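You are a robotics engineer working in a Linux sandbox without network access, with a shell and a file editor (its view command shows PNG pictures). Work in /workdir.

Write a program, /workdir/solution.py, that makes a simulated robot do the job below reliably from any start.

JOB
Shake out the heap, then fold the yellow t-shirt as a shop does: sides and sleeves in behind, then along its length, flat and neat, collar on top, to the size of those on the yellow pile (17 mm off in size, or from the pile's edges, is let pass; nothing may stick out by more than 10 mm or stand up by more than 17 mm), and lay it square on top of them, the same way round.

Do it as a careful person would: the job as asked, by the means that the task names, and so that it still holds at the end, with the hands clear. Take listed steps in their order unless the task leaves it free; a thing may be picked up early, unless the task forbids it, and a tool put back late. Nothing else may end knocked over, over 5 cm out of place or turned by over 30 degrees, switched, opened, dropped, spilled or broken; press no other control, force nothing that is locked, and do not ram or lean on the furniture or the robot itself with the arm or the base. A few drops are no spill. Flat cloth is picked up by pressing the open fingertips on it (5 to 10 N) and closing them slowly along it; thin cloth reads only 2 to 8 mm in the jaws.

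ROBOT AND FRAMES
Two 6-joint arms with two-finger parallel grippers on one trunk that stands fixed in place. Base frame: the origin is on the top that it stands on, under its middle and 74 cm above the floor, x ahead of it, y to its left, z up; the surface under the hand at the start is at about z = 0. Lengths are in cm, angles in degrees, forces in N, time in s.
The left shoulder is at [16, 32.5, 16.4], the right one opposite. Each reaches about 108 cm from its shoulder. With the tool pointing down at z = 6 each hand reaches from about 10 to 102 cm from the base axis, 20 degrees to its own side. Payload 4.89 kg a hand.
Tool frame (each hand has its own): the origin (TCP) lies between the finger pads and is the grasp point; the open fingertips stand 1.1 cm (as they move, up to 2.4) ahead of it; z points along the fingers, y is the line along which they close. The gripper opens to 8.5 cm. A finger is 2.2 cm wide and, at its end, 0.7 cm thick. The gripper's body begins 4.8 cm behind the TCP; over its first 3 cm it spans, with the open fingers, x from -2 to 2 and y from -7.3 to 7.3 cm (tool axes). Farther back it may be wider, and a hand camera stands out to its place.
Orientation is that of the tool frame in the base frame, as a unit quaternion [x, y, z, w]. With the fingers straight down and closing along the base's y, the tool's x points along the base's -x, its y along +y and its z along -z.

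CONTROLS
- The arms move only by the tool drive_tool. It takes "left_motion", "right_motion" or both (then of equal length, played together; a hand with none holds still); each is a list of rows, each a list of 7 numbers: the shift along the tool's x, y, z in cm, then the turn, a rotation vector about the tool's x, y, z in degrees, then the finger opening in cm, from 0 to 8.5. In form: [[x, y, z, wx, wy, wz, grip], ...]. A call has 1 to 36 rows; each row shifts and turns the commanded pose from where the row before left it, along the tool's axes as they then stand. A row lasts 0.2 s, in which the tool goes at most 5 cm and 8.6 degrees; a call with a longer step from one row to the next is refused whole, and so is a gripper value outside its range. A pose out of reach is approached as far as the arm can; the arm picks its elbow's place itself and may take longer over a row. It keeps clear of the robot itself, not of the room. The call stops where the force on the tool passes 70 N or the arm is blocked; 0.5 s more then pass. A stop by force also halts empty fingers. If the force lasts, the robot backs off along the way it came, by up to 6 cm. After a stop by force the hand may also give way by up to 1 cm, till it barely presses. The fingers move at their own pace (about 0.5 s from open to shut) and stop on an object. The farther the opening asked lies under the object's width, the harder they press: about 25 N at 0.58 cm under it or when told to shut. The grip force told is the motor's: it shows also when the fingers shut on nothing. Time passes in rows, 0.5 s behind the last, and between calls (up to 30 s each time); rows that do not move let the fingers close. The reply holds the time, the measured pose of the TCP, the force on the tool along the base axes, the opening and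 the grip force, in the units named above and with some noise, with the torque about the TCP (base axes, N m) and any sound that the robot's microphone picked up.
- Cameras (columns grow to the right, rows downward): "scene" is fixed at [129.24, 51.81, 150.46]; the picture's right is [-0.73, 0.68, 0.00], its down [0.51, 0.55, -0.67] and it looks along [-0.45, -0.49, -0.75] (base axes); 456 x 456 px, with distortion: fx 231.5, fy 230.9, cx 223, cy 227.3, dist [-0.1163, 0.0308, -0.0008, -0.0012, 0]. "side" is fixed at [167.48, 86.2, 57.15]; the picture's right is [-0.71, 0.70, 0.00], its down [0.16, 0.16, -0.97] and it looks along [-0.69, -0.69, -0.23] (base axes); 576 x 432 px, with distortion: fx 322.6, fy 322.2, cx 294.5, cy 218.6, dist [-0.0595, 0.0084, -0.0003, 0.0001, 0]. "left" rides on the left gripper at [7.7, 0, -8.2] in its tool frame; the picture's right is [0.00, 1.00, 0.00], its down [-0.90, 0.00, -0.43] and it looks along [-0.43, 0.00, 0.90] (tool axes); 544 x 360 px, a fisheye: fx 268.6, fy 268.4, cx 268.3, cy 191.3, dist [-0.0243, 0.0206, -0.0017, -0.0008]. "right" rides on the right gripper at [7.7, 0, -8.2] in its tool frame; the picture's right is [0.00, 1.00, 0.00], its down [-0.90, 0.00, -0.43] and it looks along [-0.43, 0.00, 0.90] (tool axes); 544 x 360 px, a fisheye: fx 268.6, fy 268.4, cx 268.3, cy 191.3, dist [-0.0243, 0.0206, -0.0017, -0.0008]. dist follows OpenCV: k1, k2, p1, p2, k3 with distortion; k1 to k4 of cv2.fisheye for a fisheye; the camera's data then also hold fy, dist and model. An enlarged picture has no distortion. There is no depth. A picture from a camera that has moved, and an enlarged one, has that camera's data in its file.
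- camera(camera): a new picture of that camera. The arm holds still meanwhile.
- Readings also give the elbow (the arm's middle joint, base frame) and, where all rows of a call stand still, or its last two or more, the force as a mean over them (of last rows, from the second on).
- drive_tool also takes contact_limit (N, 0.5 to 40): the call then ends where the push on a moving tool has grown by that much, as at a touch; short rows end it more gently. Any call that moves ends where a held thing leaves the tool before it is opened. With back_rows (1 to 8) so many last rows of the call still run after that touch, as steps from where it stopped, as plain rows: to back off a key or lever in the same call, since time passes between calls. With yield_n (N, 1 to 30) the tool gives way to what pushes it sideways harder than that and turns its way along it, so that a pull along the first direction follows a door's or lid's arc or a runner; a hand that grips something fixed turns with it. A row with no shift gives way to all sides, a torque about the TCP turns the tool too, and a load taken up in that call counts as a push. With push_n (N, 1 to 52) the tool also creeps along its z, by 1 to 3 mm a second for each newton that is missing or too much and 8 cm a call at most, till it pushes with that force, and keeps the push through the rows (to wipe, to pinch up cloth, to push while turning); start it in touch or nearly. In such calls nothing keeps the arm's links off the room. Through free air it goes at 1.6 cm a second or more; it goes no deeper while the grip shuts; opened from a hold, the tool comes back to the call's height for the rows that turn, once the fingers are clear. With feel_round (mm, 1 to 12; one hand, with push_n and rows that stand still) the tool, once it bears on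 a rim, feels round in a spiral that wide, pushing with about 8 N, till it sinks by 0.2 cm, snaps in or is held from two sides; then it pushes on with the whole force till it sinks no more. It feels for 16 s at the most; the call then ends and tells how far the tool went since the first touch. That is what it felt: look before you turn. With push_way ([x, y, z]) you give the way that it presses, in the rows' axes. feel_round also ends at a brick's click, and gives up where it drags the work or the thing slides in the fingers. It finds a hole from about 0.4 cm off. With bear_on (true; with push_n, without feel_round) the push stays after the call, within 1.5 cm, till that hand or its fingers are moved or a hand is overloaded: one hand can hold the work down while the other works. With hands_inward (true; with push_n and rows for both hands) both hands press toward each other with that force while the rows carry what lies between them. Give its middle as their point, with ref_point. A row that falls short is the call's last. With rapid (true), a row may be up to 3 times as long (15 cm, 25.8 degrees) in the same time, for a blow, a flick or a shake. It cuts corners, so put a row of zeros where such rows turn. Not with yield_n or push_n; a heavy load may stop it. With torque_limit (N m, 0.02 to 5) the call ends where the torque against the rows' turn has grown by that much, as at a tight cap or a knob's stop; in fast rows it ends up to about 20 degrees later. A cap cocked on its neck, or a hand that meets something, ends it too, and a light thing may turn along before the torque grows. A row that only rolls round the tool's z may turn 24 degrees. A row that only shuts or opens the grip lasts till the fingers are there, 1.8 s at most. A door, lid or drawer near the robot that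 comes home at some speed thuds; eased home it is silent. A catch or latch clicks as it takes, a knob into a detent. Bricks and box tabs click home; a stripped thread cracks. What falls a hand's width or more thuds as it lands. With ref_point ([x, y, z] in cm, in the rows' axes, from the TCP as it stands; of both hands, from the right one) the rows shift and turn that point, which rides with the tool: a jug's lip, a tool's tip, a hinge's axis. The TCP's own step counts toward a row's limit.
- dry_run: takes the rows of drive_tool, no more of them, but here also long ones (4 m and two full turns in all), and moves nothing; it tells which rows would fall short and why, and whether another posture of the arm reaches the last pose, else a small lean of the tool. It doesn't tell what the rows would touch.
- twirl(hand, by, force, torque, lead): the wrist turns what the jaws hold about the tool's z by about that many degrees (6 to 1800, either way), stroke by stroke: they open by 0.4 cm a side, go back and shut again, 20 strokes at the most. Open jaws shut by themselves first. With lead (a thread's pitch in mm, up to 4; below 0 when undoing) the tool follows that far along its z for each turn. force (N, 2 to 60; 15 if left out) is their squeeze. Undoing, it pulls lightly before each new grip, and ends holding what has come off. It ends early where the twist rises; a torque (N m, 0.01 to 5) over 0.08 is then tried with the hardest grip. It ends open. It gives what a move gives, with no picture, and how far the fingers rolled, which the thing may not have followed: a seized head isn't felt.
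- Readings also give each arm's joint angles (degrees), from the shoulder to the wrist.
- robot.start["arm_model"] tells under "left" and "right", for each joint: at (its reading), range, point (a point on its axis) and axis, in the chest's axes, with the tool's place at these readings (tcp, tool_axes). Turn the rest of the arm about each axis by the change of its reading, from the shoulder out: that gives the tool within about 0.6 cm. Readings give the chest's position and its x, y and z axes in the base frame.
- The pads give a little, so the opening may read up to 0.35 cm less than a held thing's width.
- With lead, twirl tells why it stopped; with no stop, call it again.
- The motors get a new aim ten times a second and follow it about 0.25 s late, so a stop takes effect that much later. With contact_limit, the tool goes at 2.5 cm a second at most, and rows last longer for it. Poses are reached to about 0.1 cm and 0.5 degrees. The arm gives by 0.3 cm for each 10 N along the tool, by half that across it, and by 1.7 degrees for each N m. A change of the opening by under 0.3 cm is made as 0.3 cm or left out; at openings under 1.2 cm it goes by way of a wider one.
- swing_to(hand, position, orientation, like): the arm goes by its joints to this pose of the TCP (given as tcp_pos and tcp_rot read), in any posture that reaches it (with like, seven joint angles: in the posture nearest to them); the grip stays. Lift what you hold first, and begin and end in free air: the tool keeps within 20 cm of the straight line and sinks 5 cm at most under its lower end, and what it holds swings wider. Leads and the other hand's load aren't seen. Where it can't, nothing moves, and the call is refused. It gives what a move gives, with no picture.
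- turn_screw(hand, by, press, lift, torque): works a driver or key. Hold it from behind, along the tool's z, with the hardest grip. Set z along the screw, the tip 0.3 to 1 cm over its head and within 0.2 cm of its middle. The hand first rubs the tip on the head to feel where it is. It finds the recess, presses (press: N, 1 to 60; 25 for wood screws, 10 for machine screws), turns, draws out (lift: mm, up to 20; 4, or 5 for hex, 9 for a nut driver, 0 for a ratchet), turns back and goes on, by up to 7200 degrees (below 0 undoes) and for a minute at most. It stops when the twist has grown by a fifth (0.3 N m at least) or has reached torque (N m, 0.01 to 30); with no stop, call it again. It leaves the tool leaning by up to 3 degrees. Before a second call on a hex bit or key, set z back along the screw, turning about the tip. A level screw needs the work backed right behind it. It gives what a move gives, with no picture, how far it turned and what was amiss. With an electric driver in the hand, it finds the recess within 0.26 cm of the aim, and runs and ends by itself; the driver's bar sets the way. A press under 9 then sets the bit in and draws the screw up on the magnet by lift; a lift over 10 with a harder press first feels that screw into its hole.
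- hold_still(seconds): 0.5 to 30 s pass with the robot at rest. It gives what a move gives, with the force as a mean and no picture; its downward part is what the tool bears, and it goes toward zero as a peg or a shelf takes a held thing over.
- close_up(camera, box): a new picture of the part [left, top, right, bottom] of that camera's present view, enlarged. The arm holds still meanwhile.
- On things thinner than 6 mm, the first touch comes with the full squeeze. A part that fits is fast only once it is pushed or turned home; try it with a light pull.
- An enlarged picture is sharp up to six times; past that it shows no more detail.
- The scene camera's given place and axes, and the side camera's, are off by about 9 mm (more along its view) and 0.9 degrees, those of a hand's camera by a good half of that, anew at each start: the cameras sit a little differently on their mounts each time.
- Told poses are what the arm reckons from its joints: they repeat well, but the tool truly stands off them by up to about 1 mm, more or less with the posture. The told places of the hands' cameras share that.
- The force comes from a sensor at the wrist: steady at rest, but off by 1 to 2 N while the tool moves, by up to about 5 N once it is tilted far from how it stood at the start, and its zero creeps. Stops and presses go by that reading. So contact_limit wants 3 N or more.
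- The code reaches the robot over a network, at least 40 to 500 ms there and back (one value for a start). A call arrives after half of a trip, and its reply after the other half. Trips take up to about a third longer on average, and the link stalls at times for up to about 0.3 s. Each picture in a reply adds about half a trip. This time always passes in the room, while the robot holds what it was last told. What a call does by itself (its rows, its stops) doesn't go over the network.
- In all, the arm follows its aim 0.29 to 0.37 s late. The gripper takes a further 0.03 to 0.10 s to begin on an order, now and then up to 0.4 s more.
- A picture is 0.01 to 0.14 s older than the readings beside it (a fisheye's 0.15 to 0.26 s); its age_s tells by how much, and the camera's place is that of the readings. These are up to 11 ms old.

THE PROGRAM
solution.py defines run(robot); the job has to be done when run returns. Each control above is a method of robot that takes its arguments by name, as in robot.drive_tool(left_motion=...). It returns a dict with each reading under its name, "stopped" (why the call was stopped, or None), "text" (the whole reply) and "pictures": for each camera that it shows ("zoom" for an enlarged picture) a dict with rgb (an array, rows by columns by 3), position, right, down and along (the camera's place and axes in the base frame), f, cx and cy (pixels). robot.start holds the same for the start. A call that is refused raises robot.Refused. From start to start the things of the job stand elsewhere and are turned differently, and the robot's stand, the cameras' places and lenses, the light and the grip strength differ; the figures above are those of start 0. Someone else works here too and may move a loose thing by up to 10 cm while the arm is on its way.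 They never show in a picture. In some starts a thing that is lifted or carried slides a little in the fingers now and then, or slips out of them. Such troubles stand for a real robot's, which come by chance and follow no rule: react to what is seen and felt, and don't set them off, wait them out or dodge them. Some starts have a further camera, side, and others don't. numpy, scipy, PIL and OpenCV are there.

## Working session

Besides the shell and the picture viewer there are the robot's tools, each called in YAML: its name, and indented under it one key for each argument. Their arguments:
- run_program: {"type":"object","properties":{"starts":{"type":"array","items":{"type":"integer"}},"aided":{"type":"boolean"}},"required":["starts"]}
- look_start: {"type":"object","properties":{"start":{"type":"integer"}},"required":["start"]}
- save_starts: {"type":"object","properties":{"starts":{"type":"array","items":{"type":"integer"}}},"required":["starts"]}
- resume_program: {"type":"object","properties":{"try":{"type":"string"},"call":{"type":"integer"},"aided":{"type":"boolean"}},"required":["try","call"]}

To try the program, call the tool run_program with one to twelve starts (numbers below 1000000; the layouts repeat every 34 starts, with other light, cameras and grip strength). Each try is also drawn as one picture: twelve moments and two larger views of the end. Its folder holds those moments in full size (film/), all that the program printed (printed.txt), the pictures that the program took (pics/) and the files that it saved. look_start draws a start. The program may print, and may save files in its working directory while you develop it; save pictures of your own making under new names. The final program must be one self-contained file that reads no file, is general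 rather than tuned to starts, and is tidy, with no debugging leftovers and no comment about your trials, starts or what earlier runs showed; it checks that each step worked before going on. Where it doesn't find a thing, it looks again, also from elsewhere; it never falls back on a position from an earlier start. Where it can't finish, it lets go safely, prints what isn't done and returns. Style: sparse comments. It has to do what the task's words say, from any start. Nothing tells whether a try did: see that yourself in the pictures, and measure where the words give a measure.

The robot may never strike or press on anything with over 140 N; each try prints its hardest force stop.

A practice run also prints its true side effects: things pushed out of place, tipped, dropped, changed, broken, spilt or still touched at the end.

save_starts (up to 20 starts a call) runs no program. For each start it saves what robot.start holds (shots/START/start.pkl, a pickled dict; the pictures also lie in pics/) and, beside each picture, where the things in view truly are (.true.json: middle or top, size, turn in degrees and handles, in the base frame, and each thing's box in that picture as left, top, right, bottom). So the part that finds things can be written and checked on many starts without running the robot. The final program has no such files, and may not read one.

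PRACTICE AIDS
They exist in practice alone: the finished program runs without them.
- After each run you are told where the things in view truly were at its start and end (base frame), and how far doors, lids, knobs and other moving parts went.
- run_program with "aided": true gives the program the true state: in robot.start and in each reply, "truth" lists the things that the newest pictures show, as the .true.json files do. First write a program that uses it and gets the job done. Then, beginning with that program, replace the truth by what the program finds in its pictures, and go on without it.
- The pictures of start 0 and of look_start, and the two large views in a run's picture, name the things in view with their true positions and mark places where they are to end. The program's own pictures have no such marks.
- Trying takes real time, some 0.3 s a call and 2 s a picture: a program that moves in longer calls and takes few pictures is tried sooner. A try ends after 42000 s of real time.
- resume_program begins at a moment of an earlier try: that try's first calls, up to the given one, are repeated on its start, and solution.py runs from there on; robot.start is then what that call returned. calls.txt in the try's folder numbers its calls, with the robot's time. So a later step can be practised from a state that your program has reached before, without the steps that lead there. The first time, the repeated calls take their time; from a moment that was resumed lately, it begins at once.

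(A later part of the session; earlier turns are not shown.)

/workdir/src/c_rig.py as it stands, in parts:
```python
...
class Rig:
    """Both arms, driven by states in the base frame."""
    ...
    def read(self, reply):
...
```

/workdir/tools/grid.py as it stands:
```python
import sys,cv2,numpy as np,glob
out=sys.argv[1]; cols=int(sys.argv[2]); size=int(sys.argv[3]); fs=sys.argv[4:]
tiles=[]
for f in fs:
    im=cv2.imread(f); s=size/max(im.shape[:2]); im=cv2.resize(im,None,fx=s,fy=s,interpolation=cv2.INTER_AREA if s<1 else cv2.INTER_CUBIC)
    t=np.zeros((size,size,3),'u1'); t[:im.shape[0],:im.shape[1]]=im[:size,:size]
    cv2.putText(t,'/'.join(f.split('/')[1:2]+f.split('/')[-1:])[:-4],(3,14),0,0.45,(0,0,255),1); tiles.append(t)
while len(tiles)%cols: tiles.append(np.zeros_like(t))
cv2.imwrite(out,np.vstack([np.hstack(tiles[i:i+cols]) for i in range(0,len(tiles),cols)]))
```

run_program:
  starts: [0,1,2,9,12,15,17,18,20,27,28,32]
  aided: true

```text
start 0: the program ran to its end; ended at 40 s after 73 calls; force stops 0; side effects: none; picture: runs/006_start0/film.png
truly, at the start (base frame, cm): yellow t-shirt middle [12.5, 18.5, 3.2], its own corners (two of the hem, then the upper outer ends) [[6.6, 23.7, 0.1], [12.4, 19.3, 0.1], [9.1, 8.0, 0.1], [14.1, 27.8, 0.1]], the middle of its top edge [16.9, 11.0, 0.5], 21% lying open; folded yellow t-shirt middle [33.2, 38.7, 3.9], turned 39.0 degrees; folded yellow t-shirt middle [34.0, 39.5, 1.8], turned 37.0 degrees; stock board middle [33.4, 38.9, 0.4], turned 38.0 degrees
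truly, at the end (base frame, cm): yellow t-shirt middle [12.5, 18.5, 3.2], its own corners (two of the hem, then the upper outer ends) [[6.6, 23.7, 0.1], [12.4, 19.3, 0.1], [9.1, 8.0, 0.1], [14.1, 27.8, 0.1]], the middle of its top edge [16.9, 11.0, 0.5], 21% lying open; folded yellow t-shirt middle [33.2, 38.7, 3.9], turned 39.0 degrees; folded yellow t-shirt middle [34.0, 39.5, 1.8], turned 37.0 degrees; stock board middle [33.4, 38.9, 0.4], turned 38.0 degrees
11.24399489725906
view0 t=2.8 real=7 l:[47.88, 25.99, 49.98] F[-0.1, 0.5, 0.0] w8.51 r:[47.98, -26.02, 49.98] F[0.6, 0.9, -0.4] w8.51 
8.631743252438572
view1 t=6.8 real=21 l:[42.07, 26.04, 48.01] F[0.2, 0.1, -0.6] w8.51 r:[42.05, -26.01, 48.0] F[0.2, 0.1, 0.0] w8.51 
10.914692486118746
view2 t=11.0 real=35 l:[21.93, 17.94, 48.06] F[1.9, -0.6, 0.6] w8.51 r:[21.97, -17.94, 48.04] F[0.2, 3.3, 2.1] w8.51 
16.530110398654912
view3 t=15.3 real=50 l:[45.01, 25.03, 45.04] F[-0.3, -0.4, 0.2] w8.51 r:[45.07, -25.05, 45.02] F[0.2, 0.4, -0.7] w8.51 
every row is in reach
right hand would fall short: row 26, 27, 28, 29, 30 (row 26: the arm would meet the robot's body; short by 1.4 cm and 1.0 degrees; no clear posture reaches the last pose from here)
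every row is in reach

start 1: the program ran to its end; ended at 25 s after 73 calls; force stops 0; side effects: none; picture: runs/006_start1/film.png
truly, at the start (base frame, cm): yellow t-shirt middle [10.8, 17.6, 3.2], its own corners (two of the hem, then the upper outer ends) [[16.7, 12.3, 0.1], [11.0, 16.8, 0.1], [14.3, 28.0, 0.1], [9.2, 8.3, 0.1]], the middle of its top edge [6.5, 25.1, 0.5], 20% lying open; folded yellow t-shirt middle [41.6, 32.8, 3.9], turned 76.0 degrees; folded yellow t-shirt middle [42.0, 33.6, 1.8], turned 74.0 degrees; stock board middle [41.7, 33.1, 0.4], turned 75.0 degrees
truly, at the end (base frame, cm): yellow t-shirt middle [10.8, 17.6, 3.2], its own corners (two of the hem, then the upper outer ends) [[16.7, 12.3, 0.1], [11.0, 16.8, 0.1], [14.3, 28.0, 0.1], [9.2, 8.3, 0.1]], the middle of its top edge [6.5, 25.1, 0.5], 20% lying open; folded yellow t-shirt middle [41.6, 32.8, 3.9], turned 76.0 degrees; folded yellow t-shirt middle [42.0, 33.6, 1.8], turned 74.0 degrees; stock board middle [41.7, 33.1, 0.4], turned 75.0 degrees
11.24259430866094
view0 t=2.6 real=6 l:[47.93, 25.99, 50.05] F[0.0, 0.4, 0.0] w8.51 r:[47.93, -26.04, 50.01] F[-0.9, -0.3, 0.8] w8.51 
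8.6317936688835
view1 t=5.9 real=17 l:[42.06, 26.04, 48.07] F[0.6, 0.6, 0.0] w8.51 r:[42.09, -26.01, 48.03] F[0.7, 0.2, 1.0] w8.51 
10.909186671226571
view2 t=9.4 real=29 l:[22.03, 18.0, 47.97] F[0.2, 1.1, 0.3] w8.51 r:[22.03, -17.93, 47.98] F[-0.6, 0.4, -0.4] w8.51 
16.529599052213552
view3 t=12.9 real=41 l:[44.96, 24.98, 44.94] F[-0.4, -0.1, -0.3] w8.51 r:[44.95, -25.09, 44.95] F[-0.3, 0.5, -0.3] w8.51 
left hand would fall short: row 30 (row 30: the arm would meet the robot's body; short by 0.7 cm and 0.0 degrees; no clear posture reaches the last pose from here; it does with the tool turned by [-12.0, 7.0, 4.0] degrees about the base axes)
every row is in reach
left hand would fall short: row 17, 18 (row 17: the arm would meet the other arm; short by 1.4 cm and 1.0 degrees; another posture of the arm reaches the last pose)
right hand would fall short: row 17 (row 17: the arm would meet the other arm; short by 1.0 cm and 1.0 degrees; another posture of the

start 2: the program ran to its end; ended at 39 s after 73 calls; force stops 0; side effects: none; picture: runs/006_start2/film.png
truly, at the start (base frame, cm): yellow t-shirt middle [34.8, -10.1, 3.2], its own corners (two of the hem, then the upper outer ends) [[26.9, -10.5, 0.1], [34.1, -9.6, 0.1], [39.7, -19.9, 0.1], [29.3, -2.4, 0.1]], the middle of its top edge [43.2, -12.3, 0.5], 20% lying open; folded yellow t-shirt middle [33.4, -47.1, 3.9], turned -90.0 degrees; folded yellow t-shirt middle [33.6, -47.7, 1.8], turned -91.0 degrees; stock board middle [33.5, -47.4, 0.4], turned -90.0 degrees; fern print tea towel middle [51.4, 32.2, 2.9], its own corners [[40.6, 35.4, 0.1], [48.2, 25.8, 0.1], [54.9, 26.1, 0.1], [49.9, 41.2, 0.1]], 22% lying open
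truly, at the end (base frame, cm): yellow t-shirt middle [34.8, -10.1, 3.2], its own corners (two of the hem, then the upper outer ends) [[26.9, -10.5, 0.1], [34.1, -9.6, 0.1], [39.7, -19.9, 0.1], [29.3, -2.4, 0.1]], the middle of its top edge [43.2, -12.3, 0.5], 20% lying open; fern print tea towel middle [51.4, 32.2, 2.9], its own corners [[40.6, 35.4, 0.1], [48.2, 25.8, 0.1], [54.9, 26.1, 0.1], [49.9, 41.2, 0.1]], 22% lying open; folded yellow t-shirt middle [33.4, -47.1, 3.9], turned -90.0 degrees; folded yellow t-shirt middle [33.6, -47.7, 1.8], turned -91.0 degrees; stock board middle [33.5, -47.4, 0.4], turned -90.0 degrees; red tape gun middle [49.5, 31.1, -16.6], turned -90.0 degrees
11.24399489725906
view0 t=2.4 real=5 l:[47.96, 26.02, 49.97] F[-0.3, -0.2, -0.2] w8.51 r:[47.99, -25.99, 50.02] F[0.2, 0.8, -0.8] w8.51 
8.631743252438572
view1 t=6.5 real=19 l:[41.99, 25.94, 48.06] F[0.2, -1.0, -0.2] w8.51 r:[41.99, -25.97, 48.03] F[0.3, -0.2, 0.8] w8.51 
10.914692486118746
view2 t=10.6 real=34 l:[21.99, 18.07, 47.95] F[-0.7, 1.6, -1.8] w8.51 r:[22.06, -17.96, 47.92] F[0.5, 0.8, -0.9] w8.51 
16.530110398654912
view3 t=14.7 real=47 l:[45.01, 25.05, 45.04] F[-1.1, 0.7, -0.9] w8.51 r:[44.94, -25.16, 45.01] F[-0.2, 1.0, -0.4] w8.51 
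every row is in reach
right hand would fall short: row 23, 24, 25, 26, 27, 28, 29, 30 (row 23: the arm would meet the robot's body; short by 0.3 cm and 1.0 degrees; no clear posture reaches the last pose from here; it does with the tool turned by [8.0, 11.0, 6.0] degrees about the base axes)
left hand would fall short: row 20, 21, 22, 28, 29 (row 20: the arm would meet the other arm; short by 1.7 cm and 2.0 degrees; another posture of the arm reaches the last pose)

start 9: the program ran to its end; ended at 44 s after 73 calls; force stops 0; side effects: none; picture: runs/006_start9/film.png
truly, at the start (base frame, cm): yellow t-shirt middle [44.8, -10.1, 3.2], its own corners (two of the hem, then the upper outer ends) [[36.9, -10.5, 0.1], [44.1, -9.6, 0.1], [49.7, -19.9, 0.1], [39.3, -2.4, 0.1]], the middle of its top edge [53.2, -12.3, 0.5], 20% lying open; folded yellow t-shirt middle [42.3, -44.8, 3.9], turned -58.0 degrees; fern print tea towel middle [61.4, 32.2, 2.9], its own corners [[50.6, 35.4, 0.1], [58.2, 25.8, 0.1], [64.9, 26.1, 0.1], [59.9, 41.2, 0.1]], 22% lying open; folded yellow t-shirt middle [42.6, -45.5, 1.8], turned -60.0 degrees; stock board middle [42.5, -45.0, 0.4], turned -59.0 degrees
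truly, at the end (base frame, cm): yellow t-shirt middle [44.8, -10.1, 3.2], its own corners (two of the hem, then the upper outer ends) [[36.9, -10.5, 0.1], [44.1, -9.6, 0.1], [49.7, -19.9, 0.1], [39.3, -2.4, 0.1]], the middle of its top edge [53.2, -12.3, 0.5], 20% lying open; folded yellow t-shirt middle [42.3, -44.8, 3.9], turned -58.0 degrees; folded yellow t-shirt middle [42.6, -45.5, 1.8], turned -60.0 degrees; stock board middle [42.5, -45.0, 0.4], turned -59.0 degrees; fern print tea towel middle [61.4, 32.2, 2.9], its own corners [[50.6, 35.4, 0.1], [58.2, 25.8, 0.1], [64.9, 26.1, 0.1], [59.9, 41.2, 0.1]], 22% lying open
11.24399489725906
view0 t=2.5 real=6 l:[47.96, 25.99, 50.05] F[0.1, 0.3, -0.2] w8.51 r:[47.98, -26.0, 50.05] F[0.6, -0.9, 0.4] w8.51 
8.631743252438572
view1 t=6.6 real=19 l:[42.09, 25.99, 47.92] F[0.6, 0.4, -0.3] w8.51 r:[42.08, -26.04, 47.92] F[0.9, -0.7, 0.8] w8.51 
10.914692486118746
view2 t=11.0 real=33 l:[21.89, 18.04, 48.11] F[0.7, 1.3, -0.6] w8.51 r:[21.97, -17.91, 48.01] F[1.7, 0.2, 0.6] w8.51 
16.530110398654912
view3 t=15.4 real=47 l:[45.09, 25.13, 44.99] F[0.1, 0.2, -0.4] w8.51 r:[45.01, -25.08, 44.92] F[-0.1, -0.3, -0.2] w8.51 
every row is in reach
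right hand would fall short: row 27, 28, 29, 30 (row 27: joint 6 at its end (1 is at the shoulder); short by 1.7 cm and 2.0 degrees; another posture of the arm reaches the last pose)
every row is in reach

start 12: the program ran to its end; ended at 33 s after 73 calls; force stops 0; side effects: none; picture: runs/006_start12/film.png
truly, at the start (base frame, cm): yellow t-shirt middle [4.3, 15.7, 3.2], its own corners (two of the hem, then the upper outer ends) [[9.6, 21.7, 0.1], [5.1, 15.9, 0.1], [-6.1, 19.2, 0.1], [13.6, 14.2, 0.1]], the middle of its top edge [-3.2, 11.4, 0.5], 21% lying open; folded yellow t-shirt middle [22.3, -8.0, 3.9], turned -49.0 degrees; folded yellow t-shirt middle [23.0, -8.6, 1.8], turned -50.0 degrees; stock board middle [22.5, -8.3, 0.4], turned -49.0 degrees
truly, at the end (base frame, cm): yellow t-shirt middle [4.3, 15.7, 3.2], its own corners (two of the hem, then the upper outer ends) [[9.6, 21.7, 0.1], [5.1, 15.9, 0.1], [-6.1, 19.2, 0.1], [13.6, 14.2, 0.1]], the middle of its top edge [-3.2, 11.4, 0.5], 21% lying open; folded yellow t-shirt middle [22.3, -8.0, 3.9], turned -49.0 degrees; folded yellow t-shirt middle [23.0, -8.6, 1.8], turned -50.0 degrees; stock board middle [22.5, -8.3, 0.4], turned -49.0 degrees
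11.241460764674354
view0 t=2.6 real=6 l:[47.93, 26.06, 49.97] F[0.0, -0.5, 0.1] w8.51 r:[47.98, -26.02, 50.0] F[0.1, 0.4, -0.8] w8.51 
8.631193827062052
view1 t=6.3 real=21 l:[42.02, 25.94, 48.02] F[0.0, 0.2, 0.6] w8.51 r:[42.04, -25.96, 48.0] F[0.8, -0.5, 0.7] w8.51 
10.91035194977335
view2 t=10.2 real=35 l:[21.97, 17.98, 48.06] F[0.1, 0.4, -1.5] w8.51 r:[21.98, -18.0, 48.11] F[0.8, -0.9, 1.0] w8.51 
16.52940039819126
view3 t=14.0 real=48 l:[45.04, 25.17, 45.05] F[0.4, -0.6, -0.6] w8.51 r:[45.08, -25.03, 44.99] F[-0.4, 0.0, -0.1] w8.51 
left hand would fall short: row 24, 25, 26, 27, 28, 29, 30 (row 24: the arm would meet the robot's body; short by 1.5 cm and 2.0 degrees; another posture of the arm reaches the last pose)
every row is in reach
every row is in reach

start 15: the program ran to its end; ended at 44 s after 73 calls; force stops 0; side effects: none; picture: runs/006_start15/film.png
truly, at the start (base frame, cm): yellow t-shirt middle [4.3, 15.8, 3.2], its own corners (two of the hem, then the upper outer ends) [[9.6, 21.7, 0.1], [5.1, 15.9, 0.1], [-6.1, 19.2, 0.1], [13.6, 14.2, 0.1]], the middle of its top edge [-3.2, 11.4, 0.5], 21% lying open; folded yellow t-shirt middle [28.2, -13.3, 3.9], turned -52.0 degrees; folded yellow t-shirt middle [29.0, -14.2, 1.8], turned -54.0 degrees
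truly, at the end (base frame, cm): yellow t-shirt middle [4.3, 15.8, 3.2], its own corners (two of the hem, then the upper outer ends) [[9.6, 21.7, 0.1], [5.1, 15.9, 0.1], [-6.1, 19.2, 0.1], [13.6, 14.2, 0.1]], the middle of its top edge [-3.2, 11.4, 0.5], 21% lying open; folded yellow t-shirt middle [28.2, -13.3, 3.9], turned -52.0 degrees; folded yellow t-shirt middle [29.0, -14.2, 1.8], turned -54.0 degrees; stock board middle [28.3, -13.6, 0.4], turned -53.0 degrees; white glazed pot middle [32.2, -16.6, -16.8], turned -45.0 degrees; red glazed pot middle [22.3, -18.7, -16.8], turned -45.0 degrees
11.247104510911754
view0 t=3.5 real=8 l:[48.0, 26.02, 49.97] F[0.6, 0.1, 0.2] w8.52 r:[48.02, -25.88, 50.01] F[0.0, 0.0, 0.1] w8.52 
8.63292377975553
view1 t=7.6 real=21 l:[42.06, 25.97, 48.06] F[0.2, 0.0, 0.6] w8.52 r:[42.04, -26.03, 48.01] F[0.9, 0.2, 0.8] w8.52 
10.91656920623349
view2 t=12.1 real=35 l:[21.97, 17.96, 48.03] F[0.5, 1.8, 1.6] w8.52 r:[21.97, -17.89, 48.0] F[3.2, -0.6, -2.4] w8.52 
16.529943459914392
view3 t=17.3 real=53 l:[44.96, 25.04, 45.04] F[0.1, 0.1, -0.8] w8.52 r:[44.91, -25.16, 44.92] F[-0.3, 0.1, 0.0] w8.52 
left hand would fall short: row 15, 16, 17, 18, 19, 20, 21, 22, 23, 24, 25, 26, 27, 28, 29, 30 (row 15: the arm would meet the robot's body; short by 1.2 cm and 0.0 degrees; another posture of the arm reaches the last pose)
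right hand would fall short: row 17, 18, 19, 20, 21, 22, 23, 24, 25, 26, 27, 28, 29, 30 (row 17: the arm would meet the robot's body; short by 2.0 cm and 2.0 degrees; another posture of the arm reaches the last pose)
left hand would fall short: row 15, 16, 21, 22, 26 (row 15: the arm would meet the other arm; short by 0.5 cm and 0.0 degrees; another posture of the arm reaches the last pose)
right hand would fall short: row 16, 21, 22, 26 (row 16: the arm would meet the other arm; short by 0.8 cm and 1.0 degrees;

start 17: the program ran to its end; ended at 21 s after 73 calls; force stops 0; side effects: none; picture: runs/006_start17/film.png
truly, at the start (base frame, cm): yellow t-shirt middle [44.2, -11.9, 3.2], its own corners (two of the hem, then the upper outer ends) [[52.1, -11.5, 0.1], [44.9, -12.4, 0.1], [39.3, -2.1, 0.1], [49.7, -19.6, 0.1]], the middle of its top edge [35.8, -9.7, 0.5], 21% lying open; folded yellow t-shirt middle [44.5, -43.7, 3.9], turned -74.0 degrees; folded yellow t-shirt middle [44.9, -43.8, 1.8], turned -75.0 degrees; stock board middle [44.6, -44.0, 0.4], turned -74.0 degrees; fern print tea towel middle [61.4, 32.2, 2.9], its own corners [[50.6, 35.4, 0.1], [58.2, 25.8, 0.1], [64.9, 26.1, 0.1], [59.9, 41.2, 0.1]], 22% lying open
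truly, at the end (base frame, cm): yellow t-shirt middle [44.2, -11.9, 3.2], its own corners (two of the hem, then the upper outer ends) [[52.1, -11.5, 0.1], [44.9, -12.4, 0.1], [39.3, -2.1, 0.1], [49.7, -19.6, 0.1]], the middle of its top edge [35.8, -9.7, 0.5], 21% lying open; folded yellow t-shirt middle [44.5, -43.7, 3.9], turned -74.0 degrees; folded yellow t-shirt middle [44.9, -43.8, 1.8], turned -75.0 degrees; stock board middle [44.6, -44.0, 0.4], turned -74.0 degrees; fern print tea towel middle [61.4, 32.2, 2.9], its own corners [[50.6, 35.4, 0.1], [58.2, 25.8, 0.1], [64.9, 26.1, 0.1], [59.9, 41.2, 0.1]], 22% lying open; pastel box middle [36.5, 29.0, -18.0], turned -87.0 degrees; brown carton left wall middle [32.0, 14.5, -18.7], turned to 2.0 degrees (shut 90.0, open 0.0); gift tag box middle [27.0, 31.5, -17.7], turned -87.0 degrees; brown carton left top flap middle [40.2, 14.5, -18.7], turned to 0.0 degrees (shut 90.0, open 0.0)
truly, parts that move: brown carton left wall turns from 90 (shut) to 0 (open) degrees: 2 at the start, 2 to 2 on the way, 2 at the end; brown carton left top flap turns from 90 (shut) to 0 (open) degrees: 0 at the start, 0 to 0 on the way, 0 at the end
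11.2470123261775
view0 t=1.7 real=5 l:[47.96, 26.01, 49.95] F[-0.8, -0.8, 0.0] w8.53 r:[47.94, -25.98, 50.0] F[0.9, -0.9, 0.0] w8.53 
8.632978585861114
view1 t=4.8 real=16 l:[42.05, 26.03, 48.02] F[0.1, 0.3, 1.3] w8.53 r:[42.04, -26.0, 48.04] F[0.4, -0.2, 0.4] w8.53 
10.915663134306008
view2 t=8.1 real=29 l:[21.96, 17.96, 48.14] F[-1.9, 0.2, 1.1] w8.53 r:[22.03, -18.0, 48.0] F[2.4, -2.0, -0.4] w8.53 
16.52996349249078
view3 t=11.3 real=41 l:[45.04, 25.01, 45.02] F[0.1, -0.4, -0.2] w8.53 r:[44.97, -25.04, 45.07] F[-0.2, -0.1, 0.0] w8.53 
every row is in reach
right hand would fall short: row 10, 11, 12, 13, 14, 15, 16, 17, 18, 19, 20, 21, 22, 23, 24, 25, 26, 27, 28, 29, 30 (row 10: the arm would meet the robot's body; short by 0.5 cm and 0.0 degrees; another posture of the arm reaches the last pose)
left hand would fall short: row 14, 15 (row 14: the arm would meet the other arm; short by 0.8 cm and 0.0 degrees; another posture of the arm reaches the last pose)
right hand would fall short: row 15 (row 15: the arm would meet the other arm; short by 0.9 cm and 1.0 degrees; no clear posture reache

start 18: the program ran to its end; ended at 20 s after 73 calls; force stops 0; side effects: none; picture: runs/006_start18/film.png
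truly, at the start (base frame, cm): yellow t-shirt middle [10.8, 17.6, 3.2], its own corners (two of the hem, then the upper outer ends) [[16.7, 12.3, 0.1], [11.0, 16.8, 0.1], [14.3, 28.0, 0.1], [9.2, 8.3, 0.1]], the middle of its top edge [6.5, 25.1, 0.5], 20% lying open; folded yellow t-shirt middle [41.3, 35.6, 3.9], turned 62.0 degrees; folded yellow t-shirt middle [41.2, 36.0, 1.8], turned 61.0 degrees; stock board middle [41.5, 35.9, 0.4], turned 61.0 degrees
truly, at the end (base frame, cm): yellow t-shirt middle [10.8, 17.6, 3.2], its own corners (two of the hem, then the upper outer ends) [[16.7, 12.3, 0.1], [11.0, 16.8, 0.1], [14.3, 28.0, 0.1], [9.2, 8.3, 0.1]], the middle of its top edge [6.5, 25.1, 0.5], 20% lying open; folded yellow t-shirt middle [41.3, 35.6, 3.9], turned 62.0 degrees; folded yellow t-shirt middle [41.2, 36.0, 1.8], turned 61.0 degrees; stock board middle [41.5, 35.9, 0.4], turned 61.0 degrees
11.24457232269527
view0 t=2.5 real=6 l:[47.91, 26.04, 50.04] F[-0.5, 1.1, -0.5] w8.53 r:[48.02, -25.97, 49.95] F[-0.6, 0.5, 0.8] w8.53 
8.63237688754452
view1 t=5.6 real=18 l:[42.09, 26.04, 47.95] F[0.9, 1.9, -0.4] w8.53 r:[42.02, -26.07, 48.03] F[0.7, 0.1, 0.2] w8.53 
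10.912226168046502
view2 t=8.8 real=30 l:[22.0, 17.99, 48.13] F[2.1, 2.0, -0.9] w8.53 r:[22.04, -17.9, 48.0] F[-2.1, 1.6, 3.7] w8.53 
16.529236716735383
view3 t=12.0 real=43 l:[45.03, 25.06, 44.92] F[0.2, 0.8, 0.0] w8.53 r:[45.0, -25.04, 45.17] F[-0.8, 0.0, 0.4] w8.53 
left hand would fall short: row 18, 19, 20, 21, 22, 23, 24, 25, 27 (row 18: the arm can't take that pose from this posture; short by 1.6 cm and 1.0 degrees; another posture of the arm reaches the last pose)
right hand would fall short: row 26, 27, 28, 29, 30 (row 26: joint 6 at its end (1 is at the shoulder); short by 0.9 cm and 1.0 degrees; another posture of the arm reaches the last pose)
left hand would fall short: row 19, 20, 21, 28 (row 19: the arm would meet the other arm; short by 0.6 cm and 0.0 degrees; no clear posture reaches the last pose from here; it does with the tool turned by [-13.0, 2.0, 6.0] degrees about the base axes)
right hand would fall short: row 20 (row 20: the

start 20: the program ran to its end; ended at 21 s after 73 calls; force stops 0; side effects: none; picture: runs/006_start20/film.png
truly, at the start (base frame, cm): yellow t-shirt middle [-3.6, 24.6, 3.2], its own corners (two of the hem, then the upper outer ends) [[-8.9, 18.6, 0.1], [-4.4, 24.4, 0.1], [6.8, 21.1, 0.1], [-12.9, 26.1, 0.1]], the middle of its top edge [3.9, 28.9, 0.5], 20% lying open; folded yellow t-shirt middle [17.5, -7.4, 3.9], turned -45.0 degrees; folded yellow t-shirt middle [18.0, -7.7, 1.8], turned -46.0 degrees; stock board middle [17.7, -7.6, 0.4], turned -45.0 degrees
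truly, at the end (base frame, cm): yellow t-shirt middle [-3.6, 24.6, 3.2], its own corners (two of the hem, then the upper outer ends) [[-8.9, 18.6, 0.1], [-4.4, 24.4, 0.1], [6.8, 21.1, 0.1], [-12.9, 26.1, 0.1]], the middle of its top edge [3.9, 28.9, 0.5], 20% lying open; folded yellow t-shirt middle [17.5, -7.4, 3.9], turned -45.0 degrees; folded yellow t-shirt middle [18.0, -7.7, 1.8], turned -46.0 degrees; stock board middle [17.7, -7.6, 0.4], turned -45.0 degrees
11.246817131039307
view0 t=2.3 real=10 l:[47.94, 25.9, 50.01] F[0.6, 0.9, -0.3] w8.52 r:[47.89, -26.05, 50.01] F[-0.3, 0.2, -0.4] w8.52 
8.632608823322407
view1 t=5.4 real=54 l:[42.07, 26.05, 48.03] F[1.1, 0.2, 0.1] w8.52 r:[42.08, -26.01, 48.07] F[0.4, -0.3, -0.3] w8.52 
10.917800932159427
view2 t=8.6 real=104 l:[21.93, 17.99, 47.88] F[1.4, 1.9, 1.8] w8.52 r:[22.08, -17.92, 48.07] F[1.6, -2.2, -0.3] w8.52 
16.53038126731119
view3 t=11.8 real=142 l:[45.04, 25.04, 45.0] F[0.4, 0.7, -0.4] w8.52 r:[44.97, -24.93, 44.94] F[-0.3, -0.1, 0.1] w8.52 
left hand would fall short: row 25, 26, 27, 28, 29, 30 (row 25: the arm would meet the robot's body; short by 0.9 cm and 1.0 degrees; no clear posture reaches the last pose from here; it does with the tool turned by [-27.0, -1.0, -13.0] degrees about the base axes)
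right hand would fall short: row 27, 28, 29, 30 (row 27: the arm would meet the robot's body; short by 1.3 cm and 1.0 degrees; no clear posture reaches the last pose from here)
every row is in reach

start 27: the program ran to its end; ended at 25 s after 73 calls; force stops 0; side effects: none; picture: runs/006_start27/film.png
truly, at the start (base frame, cm): yellow t-shirt middle [10.8, 17.6, 3.2], its own corners (two of the hem, then the upper outer ends) [[16.7, 12.3, 0.1], [11.0, 16.8, 0.1], [14.3, 28.0, 0.1], [9.2, 8.3, 0.1]], the middle of its top edge [6.5, 25.1, 0.5], 20% lying open; folded yellow t-shirt middle [41.7, 33.2, 3.9], turned 13.0 degrees; folded yellow t-shirt middle [42.0, 33.0, 1.8], turned 11.0 degrees; stock board middle [42.0, 33.3, 0.4], turned 12.0 degrees
truly, at the end (base frame, cm): yellow t-shirt middle [10.8, 17.6, 3.2], its own corners (two of the hem, then the upper outer ends) [[16.7, 12.3, 0.1], [11.0, 16.8, 0.1], [14.3, 28.0, 0.1], [9.2, 8.3, 0.1]], the middle of its top edge [6.5, 25.1, 0.5], 20% lying open; folded yellow t-shirt middle [41.7, 33.2, 3.9], turned 13.0 degrees; folded yellow t-shirt middle [42.0, 33.0, 1.8], turned 11.0 degrees; stock board middle [42.0, 33.3, 0.4], turned 12.0 degrees
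11.240047159398909
view0 t=2.9 real=7 l:[47.96, 25.98, 49.97] F[-0.7, 0.2, 0.4] w8.53 r:[47.9, -26.04, 50.03] F[0.0, -0.2, 0.0] w8.53 
8.63075887349283
view1 t=6.2 real=19 l:[42.03, 26.04, 48.01] F[0.5, -0.5, 0.4] w8.53 r:[42.07, -25.99, 47.94] F[0.9, -0.5, 0.2] w8.53 
10.90879776797832
view2 t=9.6 real=31 l:[21.95, 17.98, 48.0] F[-0.2, -0.1, 1.8] w8.53 r:[22.07, -17.91, 47.94] F[-1.9, 1.0, -0.2] w8.53 
16.529262128929535
view3 t=13.1 real=44 l:[45.0, 25.09, 45.04] F[-0.5, 0.4, -0.1] w8.53 r:[44.98, -25.05, 44.89] F[-0.2, 0.1, 1.0] w8.53 
left hand would fall short: row 21, 22, 23, 24, 25, 26, 27, 28, 29, 30 (row 21: the arm would meet the robot's body; short by 1.0 cm and 2.0 degrees; no clear posture reaches the last pose from here)
right hand would fall short: row 26, 27, 28, 29, 30 (row 26: the arm would meet the robot's body; short by 0.6 cm and 1.0 degrees; another posture of the arm reaches the last pose)
left hand would fall short: row 14 (row 14: the arm would meet the other arm; short by 1.4 cm and 3.0 degrees; no clear posture reaches the last pose from here; it does with the tool turned by [-14.0, -24.0, -10.0] degrees about the base axes)
right hand would fall short: row 13 (row 13: the arm wou

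start 28: the program ran to its end; ended at 21 s after 73 calls; force stops 0; side effects: none; picture: runs/006_start28/film.png
truly, at the start (base frame, cm): yellow t-shirt middle [14.8, 9.9, 3.2], its own corners (two of the hem, then the upper outer ends) [[6.9, 9.5, 0.1], [14.1, 10.4, 0.1], [19.7, 0.1, 0.1], [9.3, 17.6, 0.1]], the middle of its top edge [23.2, 7.7, 0.5], 20% lying open; fern print tea towel middle [31.4, 52.2, 2.9], its own corners [[20.6, 55.4, 0.1], [28.2, 45.8, 0.1], [34.9, 46.1, 0.1], [29.9, 61.2, 0.1]], 22% lying open
truly, at the end (base frame, cm): yellow t-shirt middle [14.8, 9.9, 3.2], its own corners (two of the hem, then the upper outer ends) [[6.9, 9.5, 0.1], [14.1, 10.4, 0.1], [19.7, 0.1, 0.1], [9.3, 17.6, 0.1]], the middle of its top edge [23.2, 7.7, 0.5], 20% lying open; folded yellow t-shirt middle [4.8, -20.1, 3.9], turned -90.0 degrees; fern print tea towel middle [31.4, 52.2, 2.9], its own corners [[20.6, 55.4, 0.1], [28.2, 45.8, 0.1], [34.9, 46.1, 0.1], [29.9, 61.2, 0.1]], 22% lying open; folded yellow t-shirt middle [4.9, -20.6, 1.8], turned -91.0 degrees; stock board middle [4.8, -20.4, 0.4], turned -90.0 degrees
11.242687602061046
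view0 t=2.6 real=6 l:[47.95, 26.04, 50.0] F[-0.3, 0.7, -0.1] w8.52 r:[47.91, -26.0, 50.02] F[-0.6, 0.4, -0.3] w8.52 
8.631738487996532
view1 t=5.6 real=17 l:[42.09, 25.98, 47.95] F[0.4, 0.1, -2.1] w8.52 r:[42.06, -26.0, 47.97] F[0.3, 0.4, 0.4] w8.52 
10.910092871856182
view2 t=8.9 real=30 l:[21.9, 18.07, 47.98] F[1.2, 1.1, 0.6] w8.52 r:[22.03, -17.99, 48.01] F[0.5, 0.7, -3.0] w8.52 
16.529578648127348
view3 t=12.2 real=42 l:[45.06, 25.06, 45.02] F[0.1, -0.3, 0.9] w8.52 r:[44.99, -24.93, 45.04] F[-0.8, 0.9, -0.4] w8.52 
left hand would fall short: row 27, 28, 29, 30 (row 27: the arm would meet the robot's body; short by 0.5 cm and 0.0 degrees; no clear posture reaches the last pose from here; it does with the tool turned by [3.0, 15.0, 1.0] degrees about the base axes)
right hand would fall short: row 22, 23, 24, 25, 26, 27, 28, 29, 30 (row 22: the arm would meet the robot's body; short by 1.3 cm and 1.0 degrees; no clear posture reaches the last pose from here; it does with the tool turned by [15.0, -3.0, 0.0] degrees about the base axes)
every row is in reach

start 32: the program ran to its end; ended at 25 s after 73 calls; force stops 0; side effects: none; picture: runs/006_start32/film.png
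truly, at the start (base frame, cm): yellow t-shirt middle [14.8, 9.9, 3.2], its own corners (two of the hem, then the upper outer ends) [[6.9, 9.5, 0.1], [14.1, 10.4, 0.1], [19.7, 0.1, 0.1], [9.3, 17.6, 0.1]], the middle of its top edge [23.2, 7.7, 0.5], 20% lying open; fern print tea towel middle [31.4, 52.2, 2.9], its own corners [[20.6, 55.4, 0.1], [28.2, 45.8, 0.1], [34.9, 46.1, 0.1], [29.9, 61.2, 0.1]], 22% lying open
truly, at the end (base frame, cm): yellow t-shirt middle [14.8, 9.9, 3.2], its own corners (two of the hem, then the upper outer ends) [[6.9, 9.5, 0.1], [14.1, 10.4, 0.1], [19.7, 0.1, 0.1], [9.3, 17.6, 0.1]], the middle of its top edge [23.2, 7.7, 0.5], 20% lying open; folded yellow t-shirt middle [10.7, -20.1, 3.9], turned -109.0 degrees; folded yellow t-shirt middle [10.5, -20.5, 1.8], turned -111.0 degrees; stock board middle [10.6, -20.3, 0.4], turned -110.0 degrees; fern print tea towel middle [31.4, 52.2, 2.9], its own corners [[20.6, 55.4, 0.1], [28.2, 45.8, 0.1], [34.9, 46.1, 0.1], [29.9, 61.2, 0.1]], 22% lying open
11.248226647578242
view0 t=2.4 real=5 l:[47.91, 25.98, 50.02] F[-0.5, 0.2, 0.1] w8.51 r:[47.99, -26.08, 50.0] F[0.1, 0.4, -0.1] w8.51 
8.633040129907016
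view1 t=5.6 real=18 l:[42.11, 26.02, 47.99] F[0.6, 0.3, -0.2] w8.51 r:[42.02, -25.97, 47.98] F[1.7, -0.2, 0.5] w8.51 
10.919355233552402
view2 t=9.0 real=31 l:[22.02, 17.87, 48.03] F[-0.6, 0.6, -0.4] w8.51 r:[22.02, -17.94, 48.04] F[-1.0, -0.3, -0.4] w8.51 
16.530515199551353
view3 t=12.4 real=44 l:[44.94, 25.09, 44.91] F[-0.9, -0.2, 0.6] w8.51 r:[45.02, -25.01, 45.02] F[-0.7, 0.5, -0.2] w8.51 
every row is in reach
every row is in reach
every row is in reach
```

```bash
cd /workdir; cat > tools/lib.py <<'E'
import glob,pickle,re,sys,os,json
for _f in sorted(glob.glob('/workdir/src/[a-c]_*.py')+glob.glob('/workdir/src/[e-y]_*.py')+glob.glob('/workdir/src/d_*.py')): exec(compile(open(_f).read(),_f,'exec'))
def ld(f): return pickle.load(open(f,'rb'))
np.set_printoptions(linewidth=200,suppress=True,precision=2)
def grid(tiles,cols,path='/workdir/view/g.png'):
    h=max(t.shape[0] for t in tiles);w=max(t.shape[1] for t in tiles);out=[]
    for t in tiles:
        if t.ndim==2: t=np.dstack([t]*3)
        o=np.zeros((h,w,3),'u1');o[:t.shape[0],:t.shape[1]]=t;out.append(o)
    while len(out)%cols: out.append(np.zeros((h,w,3),'u1'))
    cv2.imwrite(path,np.vstack([np.hstack(out[i:i+cols]) for i in range(0,len(out),cols)])[...,::-1])
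def label(t,s,y=14,c=(255,0,0)):
    t=np.ascontiguousarray(t); cv2.putText(t,str(s),(3,y),0,0.5,c,1,cv2.LINE_AA); return t
E
cat > tools/tdry.py <<'E'
exec(open('/workdir/tools/lib.py').read())
s=ld('shots/0/start.pkl')
class R: start=s
rig=Rig(R)
import collections
first=collections.defaultdict(list); okmin=[]
for f in glob.glob('runs/006_*/k*dry.pkl'):
    for rows,t in ld(f):
        room=rig.room(rows)
        m=re.findall(r'\(row (\d+): ([^;]*);',t)
        if not m: okmin.append(room.min()); continue
        k,why=min((int(a),b) for a,b in m)
        first[why].append((room[k-1],room[:k-1].min() if k>1 else 99))
print('ok paths',len(okmin),np.percentile(okmin,[0,1,5,10,25]))
for w,v in first.items():
    v=np.array(v); print(w,len(v),'room at first bad',np.percentile(v[:,0],[0,10,25,50,75,90,97,100]))
E
python3 tools/tdry.py; python3 tools/grid.py view/g.png 4 470 $(ls runs/006_start{0,12,28}/pics/*.png | grep -v 000_ | head -24)
```

```text
ok paths 348 [-8.65 -8.31 -5.96 -2.82  0.78]
the arm would meet the robot's body 195 room at first bad [-7.73 -3.26 -2.49 -1.25 -0.17  1.12  2.99  4.03]
the arm can't take that pose from this posture 34 room at first bad [-6.55 -4.45 -3.99 -3.86 -3.48 -3.3  -3.27 -3.21]
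the arm would meet the other arm 126 room at first bad [-6.35 -4.4  -2.89 -1.57 -0.55  0.87  1.73  2.83]
joint 3 at its end (1 is at the shoulder) 6 room at first bad [-7.25 -6.   -3.97 -1.4  -1.03 -1.   -1.   -1.  ]
joint 6 at its end (1 is at the shoulder) 11 room at first bad [-2.29 -2.22 -2.1  -1.97 -1.1  -0.95 -0.4  -0.16]
```

```bash
cd /workdir; cat > tools/t1.py <<'E'
exec(open('/workdir/tools/lib.py').read())
tiles=[]
for s in (0,12,28):
    for f in sorted(glob.glob(f'runs/006_start{s}/k*[0-3].pkl')):
        tiles.append(label(cv2.resize(ld(f)['pic']['rgb'],None,fx=.8,fy=.8,interpolation=cv2.INTER_AREA),f[9:]))
grid(tiles,4)
E
python3 tools/t1.py
```

```text
(no output)
```

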